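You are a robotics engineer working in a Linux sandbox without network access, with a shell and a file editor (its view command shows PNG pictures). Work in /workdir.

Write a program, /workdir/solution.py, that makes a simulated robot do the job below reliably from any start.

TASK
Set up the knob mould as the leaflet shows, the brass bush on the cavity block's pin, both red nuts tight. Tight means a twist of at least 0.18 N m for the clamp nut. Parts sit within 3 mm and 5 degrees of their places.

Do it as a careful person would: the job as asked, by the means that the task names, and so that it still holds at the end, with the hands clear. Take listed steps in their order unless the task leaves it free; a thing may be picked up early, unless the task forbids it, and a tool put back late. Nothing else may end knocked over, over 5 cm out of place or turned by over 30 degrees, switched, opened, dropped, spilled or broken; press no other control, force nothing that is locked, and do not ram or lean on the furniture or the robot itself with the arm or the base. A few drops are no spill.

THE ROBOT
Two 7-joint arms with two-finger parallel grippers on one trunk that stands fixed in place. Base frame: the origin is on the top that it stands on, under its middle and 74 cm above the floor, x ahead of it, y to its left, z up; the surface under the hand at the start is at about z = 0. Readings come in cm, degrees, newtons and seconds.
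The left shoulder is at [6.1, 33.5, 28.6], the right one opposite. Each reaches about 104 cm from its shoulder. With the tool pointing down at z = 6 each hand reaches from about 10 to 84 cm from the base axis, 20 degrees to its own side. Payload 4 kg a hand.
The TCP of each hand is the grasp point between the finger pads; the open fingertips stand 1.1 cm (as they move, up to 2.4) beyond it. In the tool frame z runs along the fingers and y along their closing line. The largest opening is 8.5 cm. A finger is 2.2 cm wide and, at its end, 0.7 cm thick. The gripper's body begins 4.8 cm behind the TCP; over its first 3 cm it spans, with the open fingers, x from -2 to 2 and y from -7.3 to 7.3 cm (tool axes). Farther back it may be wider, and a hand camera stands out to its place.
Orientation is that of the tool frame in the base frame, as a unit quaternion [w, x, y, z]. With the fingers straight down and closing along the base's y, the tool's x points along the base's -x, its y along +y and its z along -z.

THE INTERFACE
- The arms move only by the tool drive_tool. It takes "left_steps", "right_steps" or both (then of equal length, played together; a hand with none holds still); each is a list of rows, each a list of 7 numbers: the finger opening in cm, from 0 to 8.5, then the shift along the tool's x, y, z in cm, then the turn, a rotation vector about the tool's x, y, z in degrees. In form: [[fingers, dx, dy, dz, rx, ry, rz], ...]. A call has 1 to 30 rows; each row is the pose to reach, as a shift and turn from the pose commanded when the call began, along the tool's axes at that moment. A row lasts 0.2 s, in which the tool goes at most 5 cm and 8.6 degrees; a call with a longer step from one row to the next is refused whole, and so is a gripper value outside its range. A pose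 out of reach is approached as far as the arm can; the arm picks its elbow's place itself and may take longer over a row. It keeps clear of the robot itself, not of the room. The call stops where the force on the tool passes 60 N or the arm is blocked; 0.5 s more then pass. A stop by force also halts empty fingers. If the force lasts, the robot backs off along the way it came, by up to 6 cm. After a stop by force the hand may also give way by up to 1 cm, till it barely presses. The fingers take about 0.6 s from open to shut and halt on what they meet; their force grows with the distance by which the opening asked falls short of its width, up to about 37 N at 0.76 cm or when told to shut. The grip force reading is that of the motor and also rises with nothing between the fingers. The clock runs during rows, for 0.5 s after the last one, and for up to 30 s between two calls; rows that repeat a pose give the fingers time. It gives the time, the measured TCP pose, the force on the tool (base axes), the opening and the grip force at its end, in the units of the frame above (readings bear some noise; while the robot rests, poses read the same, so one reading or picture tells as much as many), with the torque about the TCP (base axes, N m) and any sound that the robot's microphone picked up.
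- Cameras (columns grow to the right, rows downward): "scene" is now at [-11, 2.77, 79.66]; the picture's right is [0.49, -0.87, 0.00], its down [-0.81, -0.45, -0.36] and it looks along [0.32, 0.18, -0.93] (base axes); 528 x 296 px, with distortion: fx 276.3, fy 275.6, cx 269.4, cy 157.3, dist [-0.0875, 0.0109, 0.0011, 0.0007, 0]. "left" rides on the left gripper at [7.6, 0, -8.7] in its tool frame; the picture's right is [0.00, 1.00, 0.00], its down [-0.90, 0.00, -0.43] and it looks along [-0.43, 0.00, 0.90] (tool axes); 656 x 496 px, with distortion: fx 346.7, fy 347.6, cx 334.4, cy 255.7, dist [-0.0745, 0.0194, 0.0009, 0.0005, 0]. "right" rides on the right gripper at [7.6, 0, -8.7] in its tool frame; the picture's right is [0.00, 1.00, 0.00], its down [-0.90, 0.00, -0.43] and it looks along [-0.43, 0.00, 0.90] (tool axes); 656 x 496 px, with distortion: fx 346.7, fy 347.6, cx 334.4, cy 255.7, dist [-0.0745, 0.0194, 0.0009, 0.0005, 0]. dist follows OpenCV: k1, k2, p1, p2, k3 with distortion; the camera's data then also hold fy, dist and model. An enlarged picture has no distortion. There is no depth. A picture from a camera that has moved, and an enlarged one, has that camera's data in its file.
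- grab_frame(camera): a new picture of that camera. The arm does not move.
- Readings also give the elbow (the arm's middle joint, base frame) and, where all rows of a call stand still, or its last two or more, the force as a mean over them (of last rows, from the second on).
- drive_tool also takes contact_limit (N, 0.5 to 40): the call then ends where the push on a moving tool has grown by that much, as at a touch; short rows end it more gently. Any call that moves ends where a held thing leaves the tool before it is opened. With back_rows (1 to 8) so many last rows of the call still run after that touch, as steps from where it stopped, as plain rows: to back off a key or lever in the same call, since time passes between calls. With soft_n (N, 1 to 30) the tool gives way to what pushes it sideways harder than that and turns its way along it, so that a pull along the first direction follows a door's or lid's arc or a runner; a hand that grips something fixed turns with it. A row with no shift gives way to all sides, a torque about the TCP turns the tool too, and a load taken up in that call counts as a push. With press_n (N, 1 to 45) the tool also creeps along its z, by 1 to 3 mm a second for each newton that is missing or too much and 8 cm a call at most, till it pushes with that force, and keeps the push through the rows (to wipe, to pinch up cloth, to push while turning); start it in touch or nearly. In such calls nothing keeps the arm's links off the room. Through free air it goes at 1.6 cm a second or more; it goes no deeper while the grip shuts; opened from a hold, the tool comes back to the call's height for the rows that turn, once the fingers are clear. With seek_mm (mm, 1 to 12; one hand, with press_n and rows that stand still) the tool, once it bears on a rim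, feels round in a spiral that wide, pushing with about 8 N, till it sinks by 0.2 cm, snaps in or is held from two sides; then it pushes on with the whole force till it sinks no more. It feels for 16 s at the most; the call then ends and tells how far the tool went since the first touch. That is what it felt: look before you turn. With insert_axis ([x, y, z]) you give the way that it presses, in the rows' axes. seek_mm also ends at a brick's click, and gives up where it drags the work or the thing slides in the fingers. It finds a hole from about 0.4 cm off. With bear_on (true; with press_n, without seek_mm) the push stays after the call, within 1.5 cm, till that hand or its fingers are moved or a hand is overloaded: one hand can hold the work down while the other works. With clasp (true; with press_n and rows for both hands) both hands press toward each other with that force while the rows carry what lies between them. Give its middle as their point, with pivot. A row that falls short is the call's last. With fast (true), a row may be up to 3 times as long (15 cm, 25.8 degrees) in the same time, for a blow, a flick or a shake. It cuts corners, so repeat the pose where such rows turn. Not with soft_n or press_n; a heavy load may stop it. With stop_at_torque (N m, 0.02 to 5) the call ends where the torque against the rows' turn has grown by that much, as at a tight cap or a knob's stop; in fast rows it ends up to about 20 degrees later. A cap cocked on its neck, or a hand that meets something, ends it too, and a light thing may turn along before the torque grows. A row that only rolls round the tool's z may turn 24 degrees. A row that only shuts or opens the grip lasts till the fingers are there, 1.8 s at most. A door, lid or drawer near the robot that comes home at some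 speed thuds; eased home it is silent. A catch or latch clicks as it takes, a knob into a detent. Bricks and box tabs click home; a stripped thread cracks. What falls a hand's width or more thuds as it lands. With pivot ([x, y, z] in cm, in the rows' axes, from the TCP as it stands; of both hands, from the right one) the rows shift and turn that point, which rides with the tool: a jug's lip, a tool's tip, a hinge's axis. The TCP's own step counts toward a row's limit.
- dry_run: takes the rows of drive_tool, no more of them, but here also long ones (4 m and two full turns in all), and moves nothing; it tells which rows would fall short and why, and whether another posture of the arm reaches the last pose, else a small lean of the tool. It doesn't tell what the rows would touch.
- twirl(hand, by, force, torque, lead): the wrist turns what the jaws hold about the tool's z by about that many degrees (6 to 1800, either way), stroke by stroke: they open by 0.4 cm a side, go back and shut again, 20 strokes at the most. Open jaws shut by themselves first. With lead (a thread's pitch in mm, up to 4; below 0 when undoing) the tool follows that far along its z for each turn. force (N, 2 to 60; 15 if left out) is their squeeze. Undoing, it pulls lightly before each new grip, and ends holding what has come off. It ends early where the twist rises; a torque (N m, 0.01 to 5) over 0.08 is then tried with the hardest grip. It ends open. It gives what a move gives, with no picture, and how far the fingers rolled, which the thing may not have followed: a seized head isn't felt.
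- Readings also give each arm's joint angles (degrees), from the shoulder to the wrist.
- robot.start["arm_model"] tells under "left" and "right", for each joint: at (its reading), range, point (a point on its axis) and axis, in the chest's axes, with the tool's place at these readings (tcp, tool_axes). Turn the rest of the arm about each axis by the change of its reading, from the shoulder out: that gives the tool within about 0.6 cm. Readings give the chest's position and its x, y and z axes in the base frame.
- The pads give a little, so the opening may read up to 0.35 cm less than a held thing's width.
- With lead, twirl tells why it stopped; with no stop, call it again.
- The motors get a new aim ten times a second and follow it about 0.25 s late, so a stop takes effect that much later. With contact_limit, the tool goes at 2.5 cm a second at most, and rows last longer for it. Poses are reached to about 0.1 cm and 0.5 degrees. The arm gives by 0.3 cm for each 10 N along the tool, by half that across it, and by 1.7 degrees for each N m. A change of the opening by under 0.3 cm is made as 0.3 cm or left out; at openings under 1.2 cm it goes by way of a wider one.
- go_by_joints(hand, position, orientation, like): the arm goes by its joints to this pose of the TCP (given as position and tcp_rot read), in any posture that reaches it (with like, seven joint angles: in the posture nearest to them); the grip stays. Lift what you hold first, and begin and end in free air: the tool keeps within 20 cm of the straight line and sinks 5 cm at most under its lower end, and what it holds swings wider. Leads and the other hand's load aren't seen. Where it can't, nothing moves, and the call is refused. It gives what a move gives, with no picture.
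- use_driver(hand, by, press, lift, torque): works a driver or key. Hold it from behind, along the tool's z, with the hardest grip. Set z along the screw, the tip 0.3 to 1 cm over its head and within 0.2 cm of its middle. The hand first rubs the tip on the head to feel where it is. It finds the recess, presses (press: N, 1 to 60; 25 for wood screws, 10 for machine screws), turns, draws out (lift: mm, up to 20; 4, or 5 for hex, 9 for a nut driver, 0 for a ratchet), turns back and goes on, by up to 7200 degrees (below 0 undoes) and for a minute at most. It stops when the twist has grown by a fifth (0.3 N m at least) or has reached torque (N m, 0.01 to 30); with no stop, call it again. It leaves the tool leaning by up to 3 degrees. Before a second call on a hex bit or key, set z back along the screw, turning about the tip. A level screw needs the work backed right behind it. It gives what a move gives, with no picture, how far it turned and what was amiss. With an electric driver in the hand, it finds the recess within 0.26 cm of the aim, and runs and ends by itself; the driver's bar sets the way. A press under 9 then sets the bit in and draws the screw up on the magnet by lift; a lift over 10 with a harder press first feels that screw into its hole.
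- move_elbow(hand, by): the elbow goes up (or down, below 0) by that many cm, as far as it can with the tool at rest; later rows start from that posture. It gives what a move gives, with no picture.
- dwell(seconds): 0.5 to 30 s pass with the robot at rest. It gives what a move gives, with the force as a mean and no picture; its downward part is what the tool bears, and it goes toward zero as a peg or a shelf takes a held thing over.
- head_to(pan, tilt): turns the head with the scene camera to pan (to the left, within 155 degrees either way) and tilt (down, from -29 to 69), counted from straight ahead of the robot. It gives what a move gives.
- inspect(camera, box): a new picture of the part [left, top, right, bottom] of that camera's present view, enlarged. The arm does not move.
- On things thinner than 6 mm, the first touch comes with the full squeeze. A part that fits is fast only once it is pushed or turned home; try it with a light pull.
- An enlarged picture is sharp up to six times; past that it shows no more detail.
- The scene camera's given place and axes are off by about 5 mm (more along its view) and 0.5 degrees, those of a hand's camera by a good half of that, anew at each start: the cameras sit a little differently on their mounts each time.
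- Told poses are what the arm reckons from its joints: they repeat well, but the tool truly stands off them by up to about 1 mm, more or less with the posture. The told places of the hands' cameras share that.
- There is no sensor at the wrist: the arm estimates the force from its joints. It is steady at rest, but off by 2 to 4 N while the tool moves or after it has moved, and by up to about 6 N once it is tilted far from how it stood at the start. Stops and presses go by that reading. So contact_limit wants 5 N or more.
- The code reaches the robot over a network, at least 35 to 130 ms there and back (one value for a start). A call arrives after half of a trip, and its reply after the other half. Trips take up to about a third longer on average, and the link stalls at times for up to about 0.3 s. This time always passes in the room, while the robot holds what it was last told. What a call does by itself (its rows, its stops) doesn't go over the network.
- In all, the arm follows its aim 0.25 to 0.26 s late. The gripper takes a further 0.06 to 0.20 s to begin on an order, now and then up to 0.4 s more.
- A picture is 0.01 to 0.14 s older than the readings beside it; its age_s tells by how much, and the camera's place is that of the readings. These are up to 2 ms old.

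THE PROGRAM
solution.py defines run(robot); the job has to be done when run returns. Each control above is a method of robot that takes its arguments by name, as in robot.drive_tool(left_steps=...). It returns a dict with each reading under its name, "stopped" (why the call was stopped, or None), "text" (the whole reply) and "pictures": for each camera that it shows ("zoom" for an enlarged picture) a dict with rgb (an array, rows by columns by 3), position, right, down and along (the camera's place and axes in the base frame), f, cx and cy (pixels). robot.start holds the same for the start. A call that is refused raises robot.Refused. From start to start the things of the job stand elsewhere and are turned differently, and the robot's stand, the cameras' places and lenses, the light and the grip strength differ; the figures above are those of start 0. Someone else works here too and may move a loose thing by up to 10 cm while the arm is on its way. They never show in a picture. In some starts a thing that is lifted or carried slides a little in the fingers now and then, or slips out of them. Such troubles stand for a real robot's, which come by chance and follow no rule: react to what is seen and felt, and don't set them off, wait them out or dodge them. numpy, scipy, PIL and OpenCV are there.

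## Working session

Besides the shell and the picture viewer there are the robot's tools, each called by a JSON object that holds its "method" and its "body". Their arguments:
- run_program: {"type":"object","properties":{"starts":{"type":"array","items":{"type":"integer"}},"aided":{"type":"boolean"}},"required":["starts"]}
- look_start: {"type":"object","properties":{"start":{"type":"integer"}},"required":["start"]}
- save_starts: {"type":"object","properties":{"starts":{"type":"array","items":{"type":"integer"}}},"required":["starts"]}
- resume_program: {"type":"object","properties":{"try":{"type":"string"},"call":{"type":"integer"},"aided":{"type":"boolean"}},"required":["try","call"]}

Start 0 reads:
t: 0.0
left_position: [48.54, 50.6, 32.92]
left_tcp_rot: [0.0, 0.0, 1.0, 0.001]
left_ft_force: [0.0, 0.0, 0.0]
left_torque: [-0.01, 0.01, -0.01]
left_gripper_width: 8.53
left_grasp_force: 0.0
left_joint angles: [6.1, 23.9, 45.0, 78.0, -16.7, 84.8, -142.1]
left_elbow: [23.38, 31.91, 66.92]
right_position: [37.65, 0.41, 27.57]
right_tcp_rot: [0.001, 0.001, 1.0, 0.0]
right_ft_force: [0.0, 0.3, 0.0]
right_torque: [-0.03, 0.01, -0.01]
right_gripper_width: 8.53
right_grasp_force: 0.0
right_joint angles: [46.0, 22.2, -0.6, 84.5, 0.3, 73.3, 133.3]
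right_elbow: [17.39, -22.0, 67.6]
chest position: [-0.01, -0.01, 28.59]
chest axes: [[1.0, 0.0, 0.0], [0.0, 1.0, 0.0], [0.0, 0.0, 1.0]]
head pan, tilt: [29.1, 68.8]
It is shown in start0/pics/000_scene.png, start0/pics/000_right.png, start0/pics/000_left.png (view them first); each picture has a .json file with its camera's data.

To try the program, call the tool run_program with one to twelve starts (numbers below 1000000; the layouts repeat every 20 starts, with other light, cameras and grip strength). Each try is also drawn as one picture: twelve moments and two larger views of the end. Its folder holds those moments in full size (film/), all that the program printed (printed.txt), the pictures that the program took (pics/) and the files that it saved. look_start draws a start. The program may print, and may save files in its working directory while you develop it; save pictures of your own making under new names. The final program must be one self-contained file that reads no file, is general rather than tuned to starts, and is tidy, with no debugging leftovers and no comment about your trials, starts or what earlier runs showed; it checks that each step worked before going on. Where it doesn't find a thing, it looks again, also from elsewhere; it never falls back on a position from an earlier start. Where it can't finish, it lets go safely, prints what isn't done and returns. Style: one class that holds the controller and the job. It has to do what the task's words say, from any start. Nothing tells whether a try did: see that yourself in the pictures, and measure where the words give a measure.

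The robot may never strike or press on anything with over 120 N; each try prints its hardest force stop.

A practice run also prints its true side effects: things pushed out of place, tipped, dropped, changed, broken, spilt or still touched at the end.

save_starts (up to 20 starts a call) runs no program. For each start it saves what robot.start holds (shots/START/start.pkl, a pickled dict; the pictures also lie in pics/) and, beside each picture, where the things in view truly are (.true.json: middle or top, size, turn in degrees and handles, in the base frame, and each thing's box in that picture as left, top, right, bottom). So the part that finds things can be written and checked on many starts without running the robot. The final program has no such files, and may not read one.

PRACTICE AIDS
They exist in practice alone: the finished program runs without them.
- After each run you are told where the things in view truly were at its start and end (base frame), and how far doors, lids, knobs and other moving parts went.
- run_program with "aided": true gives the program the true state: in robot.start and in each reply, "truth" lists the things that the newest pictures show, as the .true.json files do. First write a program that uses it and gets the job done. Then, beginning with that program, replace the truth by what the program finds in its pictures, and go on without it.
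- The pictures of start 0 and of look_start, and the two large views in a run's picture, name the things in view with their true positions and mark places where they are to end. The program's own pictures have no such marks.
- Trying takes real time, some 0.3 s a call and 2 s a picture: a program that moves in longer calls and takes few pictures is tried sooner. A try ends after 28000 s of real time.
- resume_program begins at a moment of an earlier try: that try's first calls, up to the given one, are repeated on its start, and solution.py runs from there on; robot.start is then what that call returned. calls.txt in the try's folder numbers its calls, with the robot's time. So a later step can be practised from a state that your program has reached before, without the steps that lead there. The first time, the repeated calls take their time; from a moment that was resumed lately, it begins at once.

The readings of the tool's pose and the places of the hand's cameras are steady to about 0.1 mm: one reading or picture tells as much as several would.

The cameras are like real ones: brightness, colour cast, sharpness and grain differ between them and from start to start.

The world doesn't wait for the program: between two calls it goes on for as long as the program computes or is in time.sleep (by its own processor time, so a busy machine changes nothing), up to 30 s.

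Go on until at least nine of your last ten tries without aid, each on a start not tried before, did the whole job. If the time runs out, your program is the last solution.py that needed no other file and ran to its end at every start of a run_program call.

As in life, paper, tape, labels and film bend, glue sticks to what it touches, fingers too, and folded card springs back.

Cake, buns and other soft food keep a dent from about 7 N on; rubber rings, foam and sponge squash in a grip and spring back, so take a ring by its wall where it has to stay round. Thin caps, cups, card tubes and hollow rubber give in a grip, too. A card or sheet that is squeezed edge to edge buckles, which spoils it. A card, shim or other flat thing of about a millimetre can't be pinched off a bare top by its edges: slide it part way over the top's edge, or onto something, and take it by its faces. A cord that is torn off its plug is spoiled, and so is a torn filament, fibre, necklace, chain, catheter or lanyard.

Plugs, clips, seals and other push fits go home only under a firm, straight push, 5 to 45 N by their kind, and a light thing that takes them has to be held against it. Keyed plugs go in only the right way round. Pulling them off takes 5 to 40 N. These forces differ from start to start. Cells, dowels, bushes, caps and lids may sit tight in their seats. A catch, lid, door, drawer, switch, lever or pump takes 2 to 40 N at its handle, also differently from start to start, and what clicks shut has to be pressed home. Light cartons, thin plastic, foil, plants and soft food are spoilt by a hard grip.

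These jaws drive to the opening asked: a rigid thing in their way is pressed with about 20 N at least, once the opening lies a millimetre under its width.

```bash
cd /workdir; ls -laR . | head -50; cat start0/pics/*.json; nproc; free -g; python3 -V
```

```text
.:
total 16
drwxr-xr-x  4 agent agent 4096 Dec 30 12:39 .
drwxr-xr-x 22 root  root  4096 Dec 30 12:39 ..
drwxr-xr-x  2 agent agent 4096 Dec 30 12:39 pics
drwxr-xr-x  3 agent agent 4096 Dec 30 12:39 start0

./pics:
total 8
drwxr-xr-x 2 agent agent 4096 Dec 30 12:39 .
drwxr-xr-x 4 agent agent 4096 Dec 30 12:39 ..

./start0:
total 12
drwxr-xr-x 3 agent agent 4096 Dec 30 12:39 .
drwxr-xr-x 4 agent agent 4096 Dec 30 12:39 ..
drwxr-xr-x 2 agent agent 4096 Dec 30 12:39 pics

./start0/pics:
total 1144
drwxr-xr-x 2 agent agent   4096 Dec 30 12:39 .
drwxr-xr-x 3 agent agent   4096 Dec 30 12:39 ..
-rw-r--r-- 1 agent agent    269 Jan  1  1970 000_left.json
-rw-r--r-- 1 agent agent 475749 Jan  1  1970 000_left.png
-rw-r--r-- 1 agent agent    270 Jan  1  1970 000_right.json
-rw-r--r-- 1 agent agent 411335 Jan  1  1970 000_right.png
-rw-r--r-- 1 agent agent    270 Jan  1  1970 000_scene.json
-rw-r--r-- 1 agent agent 254858 Jan  1  1970 000_scene.png
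{"position": [40.87, 50.58, 41.64], "right": [0.0008, 1.0, 0.0006], "down": [0.9024, -0.001, 0.4309], "along": [0.4309, 0.0002, -0.9024], "f": 346.7, "cx": 334.4, "cy": 255.7, "fy": 347.6, "dist": [-0.0745, 0.0194, 0.0009, 0.0005, 0], "model": "radial", "age_s": 0.047}{"position": [30.06, 0.42, 36.3], "right": [0.0023, 1.0, -0.0005], "down": [0.9022, -0.0018, 0.4312], "along": [0.4312, -0.0014, -0.9022], "f": 346.7, "cx": 334.4, "cy": 255.7, "fy": 347.6, "dist": [-0.0745, 0.0194, 0.0009, 0.0005, 0], "model": "radial", "age_s": 0.024}{"position": [-11.0, 2.77, 79.66], "right": [0.4857, -0.8741, 0.0], "down": [-0.8147, -0.4527, -0.3624], "along": [0.3168, 0.176, -0.932], "f": 276.3, "cx": 269.4, "cy": 157.3, "fy": 275.6, "dist": [-0.0875, 0.0109, 0.0011, 0.0007, 0], "model": "radial", "age_s": 0.036}2
               total        used        free      shared  buff/cache   available
Mem:               3           0           3           0           0           3
Swap:              0           0           0
Python 3.13.15
```

View /workdir/start0/pics/000_scene.png

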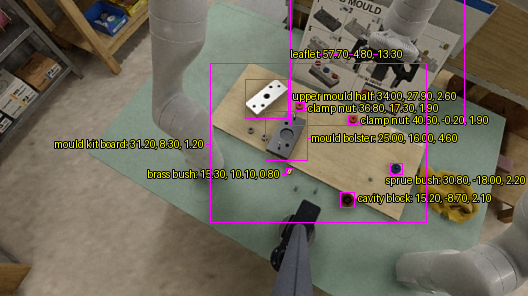

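View /workdir/start0/pics/000_right.png

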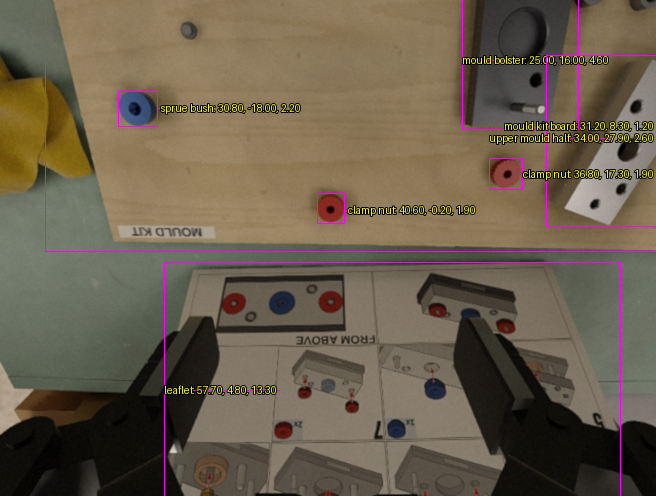

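View /workdir/start0/pics/000_left.png

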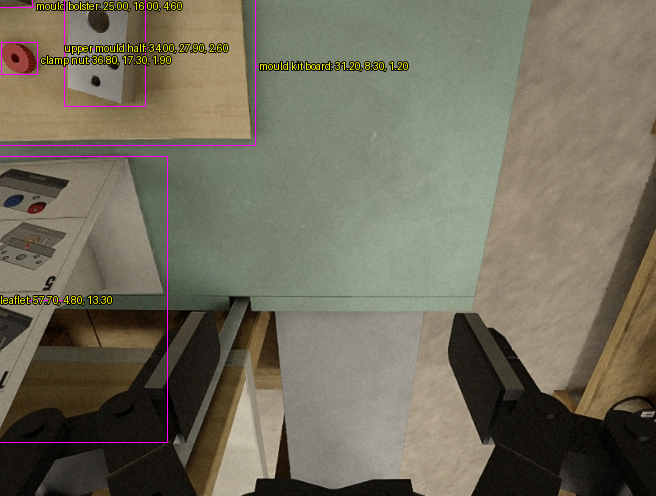

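{"method": "save_starts", "body": {"starts": [0,1,2,3,4,5,6,7,8,9,10,11,12,13,14,15,16,17,18,19]}}

```text
shots/0: start.pkl, pics/000_scene.true.json, pics/000_right.true.json, pics/000_left.true.json
shots/1: start.pkl, pics/000_scene.true.json, pics/000_right.true.json, pics/000_left.true.json
shots/2: start.pkl, pics/000_scene.true.json, pics/000_right.true.json, pics/000_left.true.json
shots/3: start.pkl, pics/000_scene.true.json, pics/000_right.true.json, pics/000_left.true.json
shots/4: start.pkl, pics/000_scene.true.json, pics/000_right.true.json, pics/000_left.true.json
shots/5: start.pkl, pics/000_scene.true.json, pics/000_right.true.json, pics/000_left.true.json
shots/6: start.pkl, pics/000_scene.true.json, pics/000_right.true.json, pics/000_left.true.json
shots/7: start.pkl, pics/000_scene.true.json, pics/000_right.true.json, pics/000_left.true.json
shots/8: start.pkl, pics/000_scene.true.json, pics/000_right.true.json, pics/000_left.true.json
shots/9: start.pkl, pics/000_scene.true.json, pics/000_right.true.json, pics/000_left.true.json
shots/10: start.pkl, pics/000_scene.true.json, pics/000_right.true.json, pics/000_left.true.json
shots/11: start.pkl, pics/000_scene.true.json, pics/000_right.true.json, pics/000_left.true.json
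shots/12: start.pkl, pics/000_scene.true.json, pics/000_right.true.json, pics/000_left.true.json
shots/13: start.pkl, pics/000_scene.true.json, pics/000_right.true.json, pics/000_left.true.json
shots/14: start.pkl, pics/000_scene.true.json, pics/000_right.true.json, pics/000_left.true.json
shots/15: start.pkl, pics/000_scene.true.json, pics/000_right.true.json, pics/000_left.true.json
shots/16: start.pkl, pics/000_scene.true.json, pics/000_right.true.json, pics/000_left.true.json
shots/17: start.pkl, pics/000_scene.true.json, pics/000_right.true.json, pics/000_left.true.json
shots/18: start.pkl, pics/000_scene.true.json, pics/000_right.true.json, pics/000_left.true.json
shots/19: start.pkl, pics/000_scene.true.json, pics/000_right.true.json, pics/000_left.true.json
```

{"method": "look_start", "body": {"start": 1}}

```text
t: 0.0
left_position: [41.29, 20.3, 35.79]
left_tcp_rot: [0.0, 0.0, 1.0, 0.0]
left_ft_force: [-0.1, 0.1, 0.1]
left_torque: [-0.01, -0.01, 0.0]
left_gripper_width: 8.53
left_grasp_force: 0.1
left_joint angles: [-29.3, 19.0, -67.5, 86.3, 17.6, 86.3, 141.7]
left_elbow: [17.0, 40.21, 68.61]
right_position: [42.07, -18.63, 34.2]
right_tcp_rot: [0.001, 0.0, 1.0, 0.001]
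right_ft_force: [0.2, 0.0, -0.1]
right_torque: [0.0, 0.03, -0.02]
right_gripper_width: 8.53
right_grasp_force: 0.0
right_joint angles: [-20.4, 18.4, -57.4, 86.9, 15.5, 83.1, 142.5]
right_elbow: [17.7, -38.18, 68.69]
chest position: [-0.01, 0.01, 28.58]
chest axes: [[1.0, 0.0, 0.0], [0.0, 1.0, 0.0], [0.0, 0.0, 1.0]]
head pan, tilt: [9.7, 62.4]
pictures: runs/002_start1/pics/000_scene.png, runs/002_start1/pics/000_right.png, runs/002_start1/pics/000_left.png
```

```bash
cd /workdir; cat shots/0/pics/000_scene.true.json; echo; python3 -c "
import pickle
d=pickle.load(open('shots/0/start.pkl','rb'))
for k,v in d.items():
    if k=='pictures':
        for c,p in v.items(): print(c,{a:(b.shape if hasattr(b,'shape') and b.ndim==3 else b) for a,b in p.items()})
    else: print(k,repr(v))
"
python3 -c "
from PIL import Image
W=Image.new('RGB',(528*3,296*4))
for i in range(12):
    W.paste(Image.open(f'shots/{i}/pics/000_scene.png'),((i%3)*528,(i//3)*296))
W.save('m0.png')
W=Image.new('RGB',(528*3,296*3))
for i in range(8):
    W.paste(Image.open(f'shots/{i+12}/pics/000_scene.png'),((i%3)*528,(i//3)*296))
W.save('m1.png')
"; pip list 2>/dev/null
```

```text
{"time_s": 0.0, "things": [{"name": "mould bolster", "centre": [25.0, 16.0, 4.6], "size": [14.4, 7.2, 6.8], "yaw": -178.0, "tilt": 0, "foot_top_z": [1.2, 8.0], "box": [265, 111, 307, 160]}, {"name": "cavity block", "centre": [15.2, -8.7, 2.1], "size": [4.0, 4.0, 3.0], "yaw": -135.0, "tilt": 21, "foot_top_z": [-0.3, 4.5], "box": [340, 192, 354, 207]}, {"name": "brass bush", "centre": [15.3, 10.1, 0.8], "size": [1.6, 1.6, 1.5], "yaw": -88.0, "tilt": 90, "foot_top_z": [-0.2, 1.8], "box": [286, 168, 293, 175]}, {"name": "upper mould half", "centre": [34.0, 27.9, 2.6], "size": [14.0, 5.6, 2.8], "yaw": -18.0, "tilt": 0, "foot_top_z":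 [1.2, 4.0], "box": [245, 79, 288, 118]}, {"name": "sprue bush", "centre": [30.8, -18.0, 2.2], "size": [3.0, 3.0, 1.9], "yaw": -85.0, "tilt": 0, "foot_top_z": [1.2, 3.1], "box": [390, 163, 402, 174]}, {"name": "clamp nut", "centre": [40.6, -0.2, 1.9], "size": [2.7, 2.7, 1.4], "yaw": 144.0, "tilt": 0, "foot_top_z": [1.2, 2.6], "box": [348, 115, 357, 124]}, {"name": "clamp nut", "centre": [36.8, 17.3, 1.9], "size": [2.7, 2.7, 1.4], "yaw": -71.0, "tilt": 0, "foot_top_z": [1.2, 2.6], "box": [295, 102, 304, 110]}, {"name": "leaflet", "centre": [57.7, 4.8, 13.3], "size": [42.0, 19.3, 26.5], "yaw": -88.0, "tilt": 0, "foot_top_z": [0.0, 26.5], "box": [290, -16, 464, 125]}, {"name": "mould kit board", "centre": [31.2, 8.3, 1.2], "size": [66.0, 28.0, 2.4], "yaw": -91.0, "tilt": 0, "foot_top_z": [0.0, 2.4], "box": [210, 63, 426, 222]}]}
stopped None
text 't: 0.0\nleft_position: [48.54, 50.6, 32.92]\nleft_tcp_rot: [0.0, 0.0, 1.0, 0.001]\nleft_ft_force: [0.0, 0.0, 0.0]\nleft_torque: [-0.01, 0.01, -0.01]\nleft_gripper_width: 8.53\nleft_grasp_force: 0.0\nleft_joint angles: [6.1, 23.9, 45.0, 78.0, -16.7, 84.8, -142.1]\nleft_elbow: [23.38, 31.91, 66.92]\nright_position: [37.65, 0.41, 27.57]\nright_tcp_rot: [0.001, 0.001, 1.0, 0.0]\nright_ft_force: [0.0, 0.3, 0.0]\nright_torque: [-0.03, 0.01, -0.01]\nright_gripper_width: 8.53\nright_grasp_force: 0.0\nright_joint angles: [46.0, 22.2, -0.6, 84.5, 0.3, 73.3, 133.3]\nright_elbow: [17.39, -22.0, 67.6]\nchest position: [-0.01, -0.01, 28.59]\nchest axes: [[1.0, 0.0, 0.0], [0.0, 1.0, 0.0], [0.0, 0.0, 1.0]]\nhead pan, tilt: [29.1, 68.8]'
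t 0.0
left_position [48.54, 50.6, 32.92]
left_tcp_rot [0.0, 0.0, 1.0, 0.001]
left_ft_force [0.0, 0.0, 0.0]
left_torque [-0.01, 0.01, -0.01]
left_gripper_width 8.53
left_grasp_force 0.0
left_joint angles [6.1, 23.9, 45.0, 78.0, -16.7, 84.8, -142.1]
left_elbow [23.38, 31.91, 66.92]
right_position [37.65, 0.41, 27.57]
right_tcp_rot [0.001, 0.001, 1.0, 0.0]
right_ft_force [0.0, 0.3, 0.0]
right_torque [-0.03, 0.01, -0.01]
right_gripper_width 8.53
right_grasp_force 0.0
right_joint angles [46.0, 22.2, -0.6, 84.5, 0.3, 73.3, 133.3]
right_elbow [17.39, -22.0, 67.6]
chest position [-0.01, -0.01, 28.59]
chest axes [[1.0, 0.0, 0.0], [0.0, 1.0, 0.0], [0.0, 0.0, 1.0]]
head pan, tilt [29.1, 68.8]
scene {'position': array([-11.  ,   2.77,  79.66]), 'right': array([ 0.4857, -0.8741,  0.    ]), 'down': array([-0.8147, -0.4527, -0.3624]), 'along': array([ 0.3168,  0.176 , -0.932 ]), 'f': 276.3, 'cx': 269.4, 'cy': 157.3, 'fy': 275.6, 'dist': array([-0.0875,  0.0109,  0.0011,  0.0007,  0.    ]), 'model': 'radial', 'age_s': 0.036, 'rgb': (296, 528, 3)}
right {'position': array([30.06,  0.42, 36.3 ]), 'right': array([ 2.3e-03,  1.0e+00, -5.0e-04]), 'down': array([ 0.9022, -0.0018,  0.4312]), 'along': array([ 0.4312, -0.0014, -0.9022]), 'f': 346.7, 'cx': 334.4, 'cy': 255.7, 'fy': 347.6, 'dist': array([-0.0745,  0.0194,  0.0009,  0.0005,  0.    ]), 'model': 'radial', 'age_s': 0.024, 'rgb': (496, 656, 3)}
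left {'position': array([40.87, 50.58, 41.64]), 'right': array([8.e-04, 1.e+00, 6.e-04]), 'down': array([ 0.9024, -0.001 ,  0.4309]), 'along': array([ 4.309e-01,  2.000e-04, -9.024e-01]), 'f': 346.7, 'cx': 334.4, 'cy': 255.7, 'fy': 347.6, 'dist': array([-0.0745,  0.0194,  0.0009,  0.0005,  0.    ]), 'model': 'radial', 'age_s': 0.047, 'rgb': (496, 656, 3)}
arm_model {'left': {'at': [6.13, 23.9, 45.02, 77.96, -16.68, 84.8, -142.15], 'range': [[-175.0, 175.0], [-126.0, 126.0], [-175.0, 175.0], [2.0, 145.0], [-175.0, 175.0], [-117.0, 117.0], [-175.0, 175.0]], 'point': [[6.0, 33.0, -12.83], [6.06, 33.53, 0.0], [14.6, 33.26, 19.24], [23.44, 31.86, 38.29], [40.19, 44.11, 36.24], [48.53, 50.57, 35.29], [48.55, 50.58, 18.55]], 'axis': [[0.0, 0.0, -1.0], [0.1067, 0.9943, 0.0], [0.4029, -0.0432, 0.9142], [-0.5675, 0.7718, 0.2866], [0.7863, 0.6114, -0.0895], [-0.6138, 0.7895, 0.0008], [0.0004, 0.0013, -1.0]], 'slides': [False, False, False, False, False, False, False], 'tcp': [48.55, 50.6, 4.34], 'tool_axes': [[-1.0, -0.0002, -0.0004], [-0.0002, 1.0, 0.0013], [0.0004, 0.0013, -1.0]]}, 'right': {'at': [46.0, 22.17, -0.58, 84.49, 0.26, 73.28, 133.31], 'range': [[-175.0, 175.0], [-126.0, 126.0], [-175.0, 175.0], [2.0, 145.0], [-175.0, 175.0], [-117.0, 117.0], [-175.0, 175.0]], 'point': [[6.0, -33.0, -12.83], [6.39, -33.37, 0.0], [12.36, -28.1, 19.49], [17.41, -21.95, 38.97], [30.67, -7.01, 33.0], [37.63, 0.38, 29.96], [37.63, 0.4, 13.21]], 'axis': [[0.0, 0.0, 1.0], [-0.7194, 0.6946, 0.0], [-0.2622, -0.2715, -0.926], [-0.7259, 0.6878, 0.0038], [-0.6582, -0.6962, 0.2867], [-0.7268, 0.6869, -0.0005], [-0.0011, -0.0004, 1.0]], 'slides': [False, False, False, False, False, False, False], 'tcp': [37.65, 0.41, -0.99], 'tool_axes': [[-1.0, 0.0013, -0.0011], [0.0013, 1.0, 0.0004], [0.0011, 0.0004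, -1.0]]}}
```

View /workdir/m0.png

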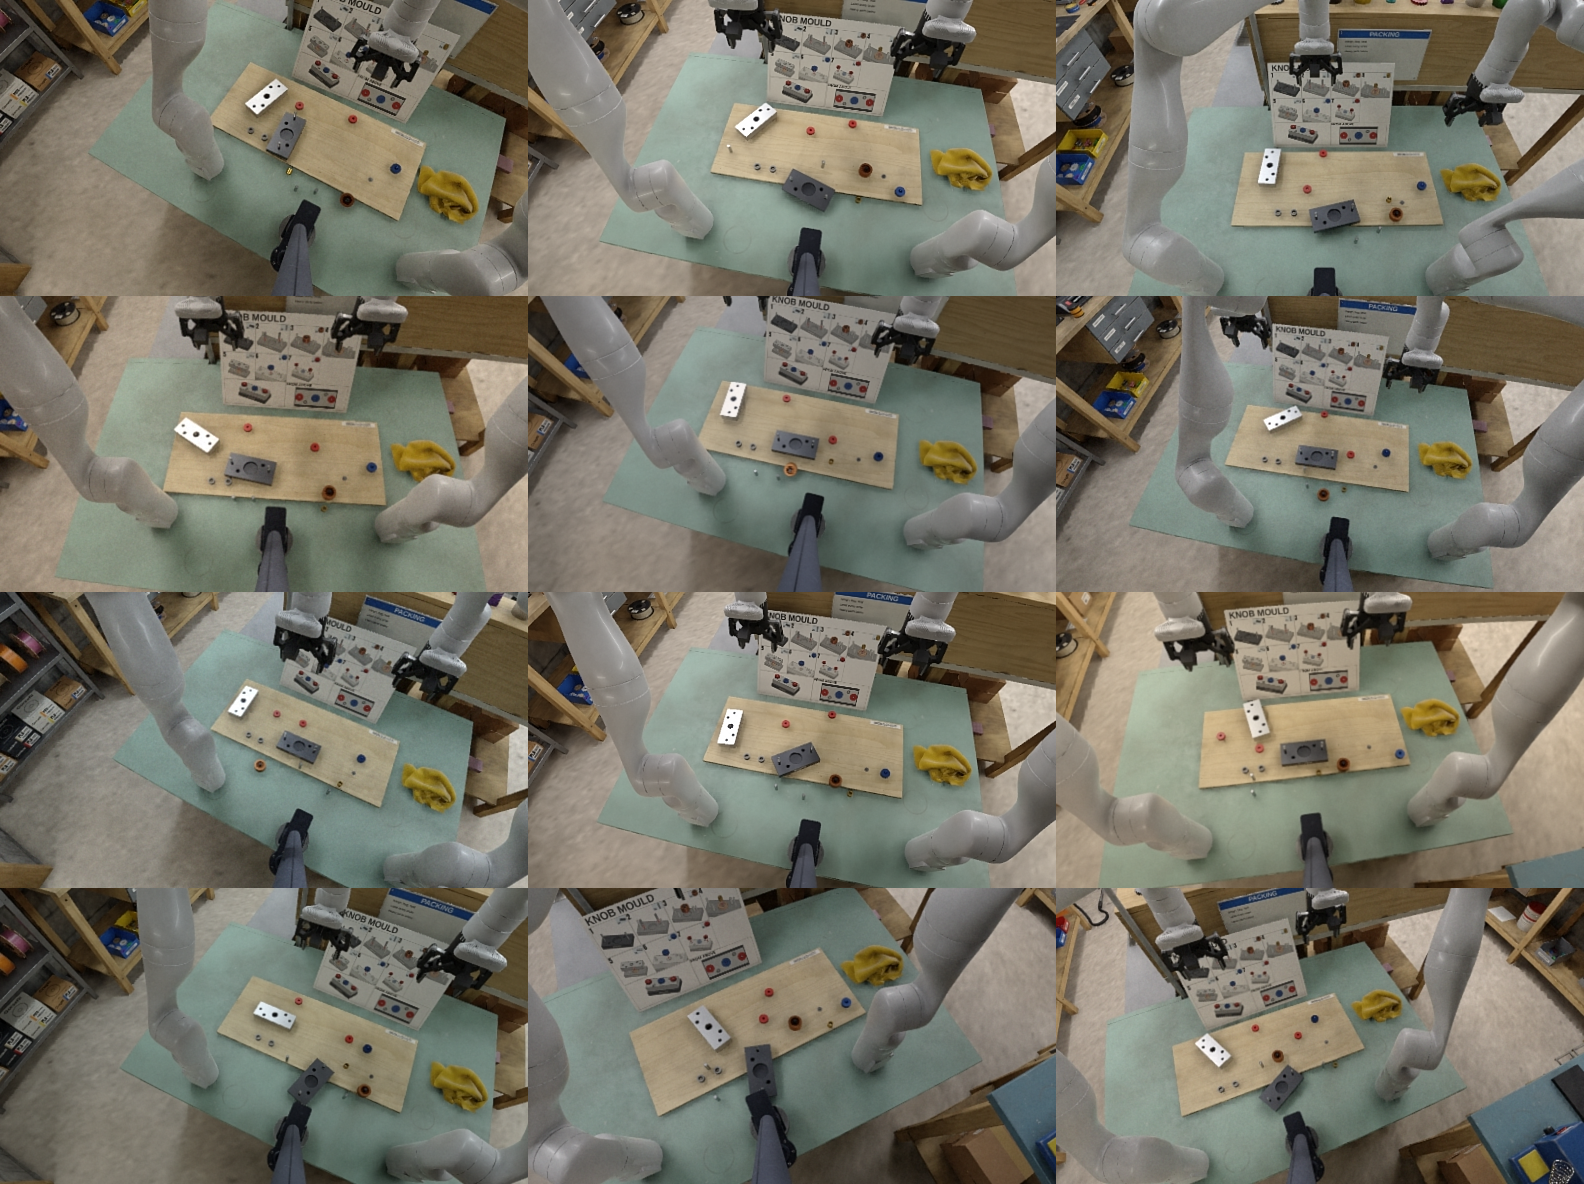

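View /workdir/m1.png

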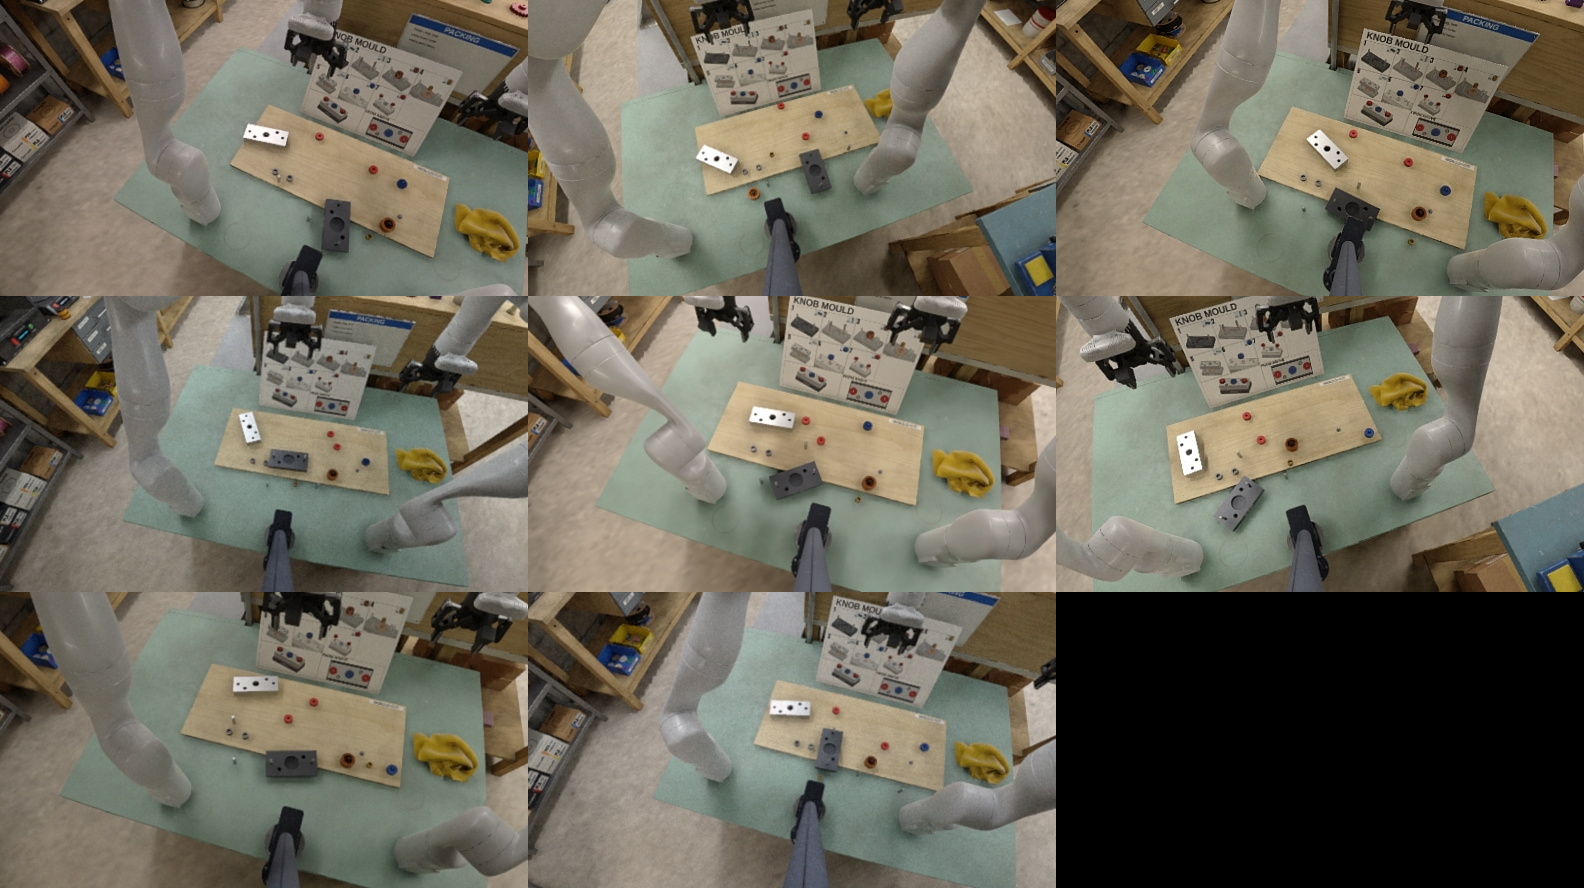

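```bash
cd /workdir; python3 -c "
import json,pickle
for i in range(20):
    d={}
    for c in ['scene','left','right']:
        for t in json.load(open(f'shots/{i}/pics/000_{c}.true.json'))['things']:
            d[(t['name'],tuple(t['centre']))]=t
    s=pickle.load(open(f'shots/{i}/start.pkl','rb'))
    print('---',i,s['left_position'],s['right_position'],s['head pan, tilt'],s['pictures']['scene']['position'], s['chest position'])
    for t in d.values(): print('  ',t['name'],t['centre'],t['size'] if i<2 else '',t['yaw'],t['tilt'],t['foot_top_z'],{k:v for k,v in t.items() if k not in ('name','centre','size','yaw','tilt','foot_top_z','box')} or '')
"; pip list 2>/dev/null
```

```text
--- 0 [48.54, 50.6, 32.92] [37.65, 0.41, 27.57] [29.1, 68.8] [-11.     2.77  79.66] [-0.01, -0.01, 28.59]
   mould bolster [25.0, 16.0, 4.6] [14.4, 7.2, 6.8] -178.0 0 [1.2, 8.0] 
   cavity block [15.2, -8.7, 2.1] [4.0, 4.0, 3.0] -135.0 21 [-0.3, 4.5] 
   brass bush [15.3, 10.1, 0.8] [1.6, 1.6, 1.5] -88.0 90 [-0.2, 1.8] 
   upper mould half [34.0, 27.9, 2.6] [14.0, 5.6, 2.8] -18.0 0 [1.2, 4.0] 
   sprue bush [30.8, -18.0, 2.2] [3.0, 3.0, 1.9] -85.0 0 [1.2, 3.1] 
   clamp nut [40.6, -0.2, 1.9] [2.7, 2.7, 1.4] 144.0 0 [1.2, 2.6] 
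   clamp nut [36.8, 17.3, 1.9] [2.7, 2.7, 1.4] -71.0 0 [1.2, 2.6] 
   leaflet [57.7, 4.8, 13.3] [42.0, 19.3, 26.5] -88.0 0 [0.0, 26.5] 
   mould kit board [31.2, 8.3, 1.2] [66.0, 28.0, 2.4] -91.0 0 [0.0, 2.4] 
--- 1 [41.29, 20.3, 35.79] [42.07, -18.63, 34.2] [9.7, 62.4] [-9.55  1.11 80.35] [-0.01, 0.01, 28.58]
   mould bolster [20.3, 2.6, 4.3] [14.4, 7.2, 6.8] -109.0 11 [-0.1, 8.6] 
   guide pin [29.4, -0.7, 3.2] [1.0, 1.0, 4.0] 59.0 0 [1.2, 5.2] 
   guide pin [30.0, 29.3, 3.2] [1.0, 1.0, 4.0] 73.0 0 [1.2, 5.2] 
   cavity block [30.0, -14.0, 2.7] [4.0, 4.0, 3.0] -109.0 0 [1.2, 4.3] 
   brass bush [20.5, -12.7, 0.8] [1.6, 1.6, 1.5] -90.0 0 [0.0, 1.5] 
   upper mould half [42.3, 23.5, 2.6] [14.0, 5.6, 2.8] -34.0 0 [1.2, 4.0] 
   sprue bush [24.5, -24.7, 2.2] [3.0, 3.0, 1.9] 75.0 0 [1.2, 3.1] 
   clamp nut [47.0, -8.8, 1.9] [2.7, 2.7, 1.4] -169.0 0 [1.2, 2.6] 
   clamp nut [41.8, 4.9, 1.9] [2.7, 2.7, 1.4] 93.0 0 [1.2, 2.6] 
   leaflet [62.7, 1.7, 13.3] [42.0, 19.3, 26.5] -90.0 0 [0.0, 26.5] 
   mould kit board [35.9, 1.0, 1.2] [66.0, 28.0, 2.4] -90.0 0 [0.0, 2.4] Traceback (most recent call last):
  File "<string>", line 10, in <module>
    for t in d.values(): print('  ',t['name'],t['centre'],t['size'] if i<2 else '',t['yaw'],t['tilt'],t['foot_top_z'],{k:v for k,v in t.items() if k not in ('name','centre','size','yaw','tilt','foot_top_z','box')} or '')
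                                                          ~^^^^^^^^
KeyError: 'size'
```

```bash
cd /workdir; python3 -c "
import json,pickle
for i in range(20):
    d={}
    for c in ['scene','left','right']:
        for t in json.load(open(f'shots/{i}/pics/000_{c}.true.json'))['things']:
            d[(t['name'],tuple(t.get('centre',[])))]=t
    s=pickle.load(open(f'shots/{i}/start.pkl','rb'))
    print('---',i,s['left_position'],s['right_position'])
    o=[]
    for t in d.values():
        if 'size' not in t: o.append(str(t) if i<3 else t['name']+str(t.get('centre'))); continue
        if t['name'] in ('leaflet',): o.append('leaf %s %d'%(t['centre'][:2],t['yaw']));continue
        o.append('%s %s y%d t%d'%(t['name'].replace('mould ','').split()[0],t['centre'],t['yaw'],t['tilt']))
    print('; '.join(o))
"; pip list 2>/dev/null
```

```text
--- 0 [48.54, 50.6, 32.92] [37.65, 0.41, 27.57]
bolster [25.0, 16.0, 4.6] y-178 t0; cavity [15.2, -8.7, 2.1] y-135 t21; brass [15.3, 10.1, 0.8] y-88 t90; upper [34.0, 27.9, 2.6] y-18 t0; sprue [30.8, -18.0, 2.2] y-85 t0; clamp [40.6, -0.2, 1.9] y144 t0; clamp [36.8, 17.3, 1.9] y-71 t0; leaf [57.7, 4.8] -88; kit [31.2, 8.3, 1.2] y-91 t0
--- 1 [41.29, 20.3, 35.79] [42.07, -18.63, 34.2]
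bolster [20.3, 2.6, 4.3] y-109 t11; guide [29.4, -0.7, 3.2] y59 t0; guide [30.0, 29.3, 3.2] y73 t0; cavity [30.0, -14.0, 2.7] y-109 t0; brass [20.5, -12.7, 0.8] y-90 t0; upper [42.3, 23.5, 2.6] y-34 t0; sprue [24.5, -24.7, 2.2] y75 t0; clamp [47.0, -8.8, 1.9] y-169 t0; clamp [41.8, 4.9, 1.9] y93 t0; leaf [62.7, 1.7] -90; kit [35.9, 1.0, 1.2] y-90 t0; {'name': 'microfibre cloth', 'centre': [35.8, -46.3, 2.0], 'corners': [[44.1, -48.8, 0.1], [42.3, -35.9, 0.1], [32.9, -37.3, 1.5], [30.3, -53.2, 0.1]], 'top_z': 5.7, 'own_corners': [[34.7, -44.8, 0.1], [30.3, -53.2, 0.1], [43.1, -47.6, 0.1], [42.3, -35.9, 0.1]], 'lies_open': 0.22, 'box': [2, 38, 196, 186]}
--- 2 [54.31, 2.16, 29.63] [39.37, -37.49, 28.8]
bolster [24.5, -3.0, 4.6] y104 t0; cavity [24.8, -22.1, 2.7] y111 t0; brass [30.1, -20.7, 2.0] y80 t0; upper [42.3, 18.5, 2.6] y-3 t0; sprue [34.8, -32.1, 2.2] y-23 t0; clamp [34.1, 5.6, 1.9] y-72 t0; clamp [48.4, 0.4, 1.9] y6 t0; leaf [62.2, -2.4] -90; {'name': 'microfibre cloth', 'centre': [35.8, -51.3, 2.0], 'corners': [[44.1, -53.8, 0.1], [42.3, -41.0, 0.1], [32.9, -42.3, 1.5], [30.3, -58.2, 0.1]], 'top_z': 5.7, 'own_corners': [[34.6, -49.8, 0.1], [30.3, -58.2, 0.1], [43.0, -52.7, 0.1], [42.3, -41.0, 0.1]], 'lies_open': 0.22, 'box': [105, 60, 306, 219]}; printed [83.0, -3.2, 42.8] y-46 t0; kit [35.9, -4.0, 1.2] y-90 t0; printed [83.0, -12.6, 45.3] y-75 t0
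--- 3 [42.66, 17.31, 29.16] [42.44, -17.63, 30.32]
bolster [20.2, 8.2, 4.6] y81 t0; cavity [14.3, -15.0, 2.7] y8 t0; brass [9.9, -13.8, 0.8] y2 t0; upper [30.1, 26.2, 2.6] y-121 t0; sprue [23.0, -28.1, 2.2] y-8 t0; clamp [28.8, -11.0, 1.9] y54 t0; clamp [34.5, 10.5, 1.9] y91 t0; leaf [53.3, -1.0] -91; kit [25.9, 1.0, 1.2] y-90 t0; microfibre cloth[25.8, -46.3, 2.0]
--- 4 [45.87, 29.18, 34.42] [44.35, -12.12, 27.76]
bolster [23.8, 9.8, 4.6] y-88 t0; cavity [15.2, 9.2, 2.3] y96 t35; upper [34.9, 35.1, 2.6] y-175 t0; sprue [26.4, -17.1, 2.2] y41 t0; clamp [28.8, -1.6, 1.9] y20 t0; clamp [40.8, 17.5, 1.9] y10 t0; leaf [57.2, 7.5] -89; kit [30.3, 10.0, 1.2] y-88 t0; microfibre cloth[30.8, -41.3, 2.0]
--- 5 [51.8, 35.32, 30.48] [44.02, -13.41, 27.17]
bolster [29.4, 11.0, 4.6] y-90 t0; cavity [16.3, 6.5, 1.5] y83 t0; upper [43.6, 26.8, 2.6] y-51 t0; sprue [35.0, -13.4, 2.2] y68 t0; clamp [32.5, -0.8, 1.9] y-133 t0; clamp [48.9, 11.4, 1.9] y-88 t0; leaf [62.7, 12.8] -92; microfibre cloth[35.8, -36.3, 2.0]; kit [35.9, 11.0, 1.2] y-90 t0
--- 6 [33.93, 16.22, 36.21] [44.32, -12.23, 31.21]
bolster [29.4, 11.0, 4.6] y-90 t0; guide [19.0, -4.5, 2.0] y24 t0; guide [22.7, 7.5, 3.2] y-48 t0; cavity [17.2, 20.1, 1.5] y49 t0; brass [23.3, -7.0, 2.0] y-142 t0; upper [37.4, 38.1, 2.6] y180 t0; sprue [35.2, -10.5, 2.2] y135 t0; clamp [38.8, 24.3, 1.9] y-156 t0; clamp [39.4, 13.7, 1.9] y98 t0; kit [35.9, 11.0, 1.2] y-90 t0; leaf [63.3, 9.4] -91; microfibre cloth[35.8, -36.3, 2.0]
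--- 7 [48.89, 23.68, 28.24] [43.31, -15.54, 33.91]
bolster [27.9, 8.4, 4.6] y-56 t0; cavity [22.9, -5.3, 2.7] y-36 t0; upper [35.2, 32.8, 2.6] y-175 t0; sprue [28.6, -20.8, 2.2] y-151 t0; clamp [41.0, 14.6, 1.9] y19 t0; clamp [48.2, -0.9, 1.9] y-17 t0; leaf [63.4, 7.9] -90; kit [35.9, 6.0, 1.2] y-90 t0; microfibre cloth[35.8, -41.3, 2.0]
--- 8 [41.41, 20.02, 31.38] [41.59, -19.47, 32.74]
bolster [28.7, -0.3, 4.6] y-91 t0; cavity [22.9, -11.9, 2.7] y-96 t0; upper [42.8, 13.9, 2.6] y12 t0; sprue [24.1, -30.2, 2.2] y9 t0; clamp [38.5, 25.9, 1.9] y-46 t0; clamp [32.2, 13.5, 1.9] y-8 t0; leaf [62.3, -2.2] -91; kit [35.2, -0.4, 1.2] y-91 t0; microfibre cloth[35.8, -46.3, 2.0]
--- 9 [44.37, 12.08, 28.28] [42.05, -18.72, 32.98]
bolster [17.0, 0.3, 4.1] y161 t6; cavity [21.3, -16.0, 2.7] y61 t0; brass [27.2, -8.4, 2.0] y148 t0; upper [34.1, 20.4, 2.6] y88 t0; sprue [35.8, -13.1, 2.2] y50 t0; clamp [44.3, 15.3, 1.9] y-71 t0; clamp [37.0, -6.4, 1.9] y112 t0; kit [34.3, 3.7, 1.2] y-91 t0; leaf [62.5, -8.3] -92; microfibre cloth[35.8, -46.3, 2.0]
--- 10 [45.38, -7.2, 36.62] [34.58, -51.14, 34.86]
bolster [14.0, -3.5, 4.2] y164 t6; guide [21.3, 9.3, 3.2] y-45 t0; guide [12.3, 10.0, 2.0] y108 t0; cavity [23.4, -18.1, 2.7] y-19 t0; brass [18.7, -27.4, 2.0] y28 t0; upper [32.2, 5.0, 2.6] y16 t0; sprue [22.9, -34.9, 2.2] y-152 t0; clamp [28.7, -10.5, 1.9] y14 t0; clamp [36.3, -15.5, 1.9] y38 t0; leaf [58.2, 2.9] -90; microfibre cloth[30.8, -51.3, 2.0]; kit [30.3, -5.8, 1.2] y-87 t0
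--- 11 [45.23, 8.35, 33.72] [47.87, -25.75, 31.65]
bolster [18.5, 0.3, 4.0] y120 t6; guide [28.8, 4.2, 3.2] y-179 t0; cavity [30.1, -1.9, 2.7] y-166 t0; upper [40.6, 18.8, 2.6] y27 t0; sprue [39.7, -19.5, 2.2] y9 t0; clamp [35.5, -11.3, 1.9] y120 t0; clamp [44.6, 2.5, 1.9] y159 t0; leaf [62.2, -0.2] -88; kit [35.9, 1.0, 1.2] y-90 t0; microfibre cloth[35.8, -46.3, 2.0]; printed [83.0, 1.8, 42.8] y-46 t0
--- 12 [42.28, 18.06, 31.98] [48.12, -25.43, 26.71]
bolster [18.2, -3.8, 4.1] y-162 t6; cavity [24.8, -17.0, 2.7] y69 t0; brass [19.8, -13.5, 0.8] y169 t0; upper [35.8, 27.8, 2.6] y103 t0; sprue [39.5, -17.6, 2.2] y101 t0; clamp [40.5, -8.1, 1.9] y78 t0; clamp [44.4, 12.0, 1.9] y116 t0; leaf [62.1, 1.6] -90; microfibre cloth[35.8, -46.3, 2.0]; kit [35.9, 1.0, 1.2] y-90 t0; printed [83.0, -7.6, 45.3] y-75 t0
--- 13 [45.94, -1.51, 36.61] [41.4, -40.48, 34.64]
bolster [14.3, -16.6, 4.1] y-1 t6; cavity [13.5, 5.5, 1.5] y-58 t0; upper [28.7, 14.5, 2.6] y-132 t0; sprue [35.5, -25.6, 2.2] y46 t0; clamp [28.2, -18.0, 1.9] y-80 t0; clamp [43.9, -13.2, 1.9] y-168 t0; leaf [57.5, -10.4] -90; microfibre cloth[30.8, -56.3, 2.0]; kit [31.9, -11.9, 1.2] y-90 t0
--- 14 [54.28, 2.4, 30.6] [47.37, -48.75, 36.23]
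bolster [11.2, 2.1, 4.3] y84 t15; cavity [17.2, -16.7, 2.7] y-29 t0; brass [8.9, -16.8, 0.8] y30 t0; upper [27.0, 15.8, 2.6] y-119 t0; sprue [27.0, -22.8, 2.2] y134 t0; clamp [36.2, 9.9, 1.9] y-27 t0; clamp [32.5, -9.9, 1.9] y68 t0; leaf [52.3, -5.3] -89; microfibre cloth[25.8, -46.3, 2.0]; kit [25.9, 1.0, 1.2] y-90 t0
--- 15 [45.73, 4.86, 36.27] [43.34, -32.87, 31.68]
bolster [28.3, 1.2, 4.6] y93 t0; cavity [25.5, -15.5, 2.7] y76 t0; upper [39.6, 18.8, 2.6] y27 t0; sprue [33.0, -27.8, 2.2] y137 t0; clamp [43.3, -13.8, 1.9] y124 t0; clamp [37.8, -16.7, 1.9] y118 t0; leaf [63.3, -3.0] -91; microfibre cloth[35.8, -51.3, 2.0]; kit [35.9, -4.0, 1.2] y-90 t0; printed [83.0, -3.2, 42.8] y-46 t0; printed [83.0, -12.6, 45.3] y-75 t0
--- 16 [41.31, 35.4, 26.48] [44.58, -11.25, 32.6]
bolster [14.3, 8.9, 4.1] y-55 t7; guide [25.8, 8.9, 3.2] y155 t0; cavity [19.5, -12.1, 2.7] y5 t0; brass [14.2, -10.2, 0.8] y-161 t0; upper [32.3, 21.8, 2.6] y95 t0; sprue [38.5, -8.3, 2.2] y68 t0; clamp [29.3, 4.9, 1.9] y40 t0; clamp [35.1, 11.4, 1.9] y105 t0; leaf [56.8, 3.5] -91; kit [30.9, 6.0, 1.2] y-90 t0
--- 17 [40.37, 21.95, 32.23] [44.54, -11.56, 30.18]
bolster [15.7, 15.3, 4.0] y-52 t6; guide [30.3, 11.9, 3.2] y12 t0; cavity [28.6, -4.3, 2.7] y25 t0; brass [23.1, -2.2, 2.0] y51 t0; upper [35.8, 26.5, 2.6] y-177 t0; sprue [24.6, -28.5, 2.2] y122 t0; clamp [33.5, 4.4, 1.9] y-153 t0; clamp [43.7, 6.9, 1.9] y155 t0; leaf [62.5, -2.1] -88; kit [35.9, 1.0, 1.2] y-90 t0
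--- 18 [36.79, 7.85, 36.38] [47.54, -26.31, 32.18]
bolster [21.2, 3.4, 4.2] y105 t12; guide [30.3, 23.3, 3.2] y43 t0; cavity [26.6, -11.8, 2.7] y135 t0; brass [27.1, -18.2, 2.0] y40 t0; upper [44.4, 20.5, 2.6] y-73 t0; sprue [27.1, -24.5, 2.2] y-19 t0; clamp [35.7, 7.7, 1.9] y70 t0; clamp [43.7, 1.4, 1.9] y-15 t0; microfibre cloth[35.8, -41.3, 2.0]; kit [36.9, 5.2, 1.2] y-90 t0; leaf [63.2, 2.5] -90
--- 19 [45.12, -8.98, 27.93] [37.47, -50.18, 36.0]
bolster [21.2, -1.8, 4.5] y3 t1; cavity [20.5, -16.1, 2.7] y88 t0; upper [32.6, 15.1, 2.6] y102 t0; sprue [30.8, -33.7, 2.2] y-129 t0; clamp [36.9, -0.9, 1.9] y-80 t0; clamp [27.8, -20.1, 1.9] y75 t0; leaf [58.0, -11.8] -92; kit [30.9, -9.0, 1.2] y-90 t0; microfibre cloth[30.8, -56.3, 2.0]
```

```bash
cd /workdir; mkdir -p dev; cat > solution.py <<'EOF'
import numpy as np, json
from PIL import Image
def run(robot):
    print(robot.start.get('truth'))
    r=robot.head_to(pan=0,tilt=50)
    print(r['text'])
    for k,p in r['pictures'].items(): print(k,p['rgb'].shape)
    r=robot.drive_tool(left_steps=[[8.5,0,i*4,0,0,0,0] for i in range(1,6)],right_steps=[[8.5,0,-i*4,0,0,0,0] for i in range(1,6)])
    print(r['text'])
    for k,p in r['pictures'].items(): print(k,p['rgb'].shape)
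    r=robot.grab_frame(camera='scene')
    p=r['pictures']['scene']
    def proj(P):
        d=np.array(P)-p['position']
        return p['cx']+p['f']*(d@p['right'])/(d@p['along']),p['cy']+p['f']*(d@p['down'])/(d@p['along'])
    u,v=proj([62.7,1.7,13.3])
    print(u,v)
    for box in ([u-75,v-60,u+75,v+60],[u-70,v-50,u,v],[u,v-50,u+70,v],[u-70,v-20,u,v+50],[u,v-20,u+70,v+50]):
        r=robot.inspect(camera='scene',box=[int(b) for b in box])
        print(r['text'], {k:(v if k!='rgb' else v.shape) for k,v in r['pictures']['zoom'].items()})
EOF
```

```text
(no output)
```

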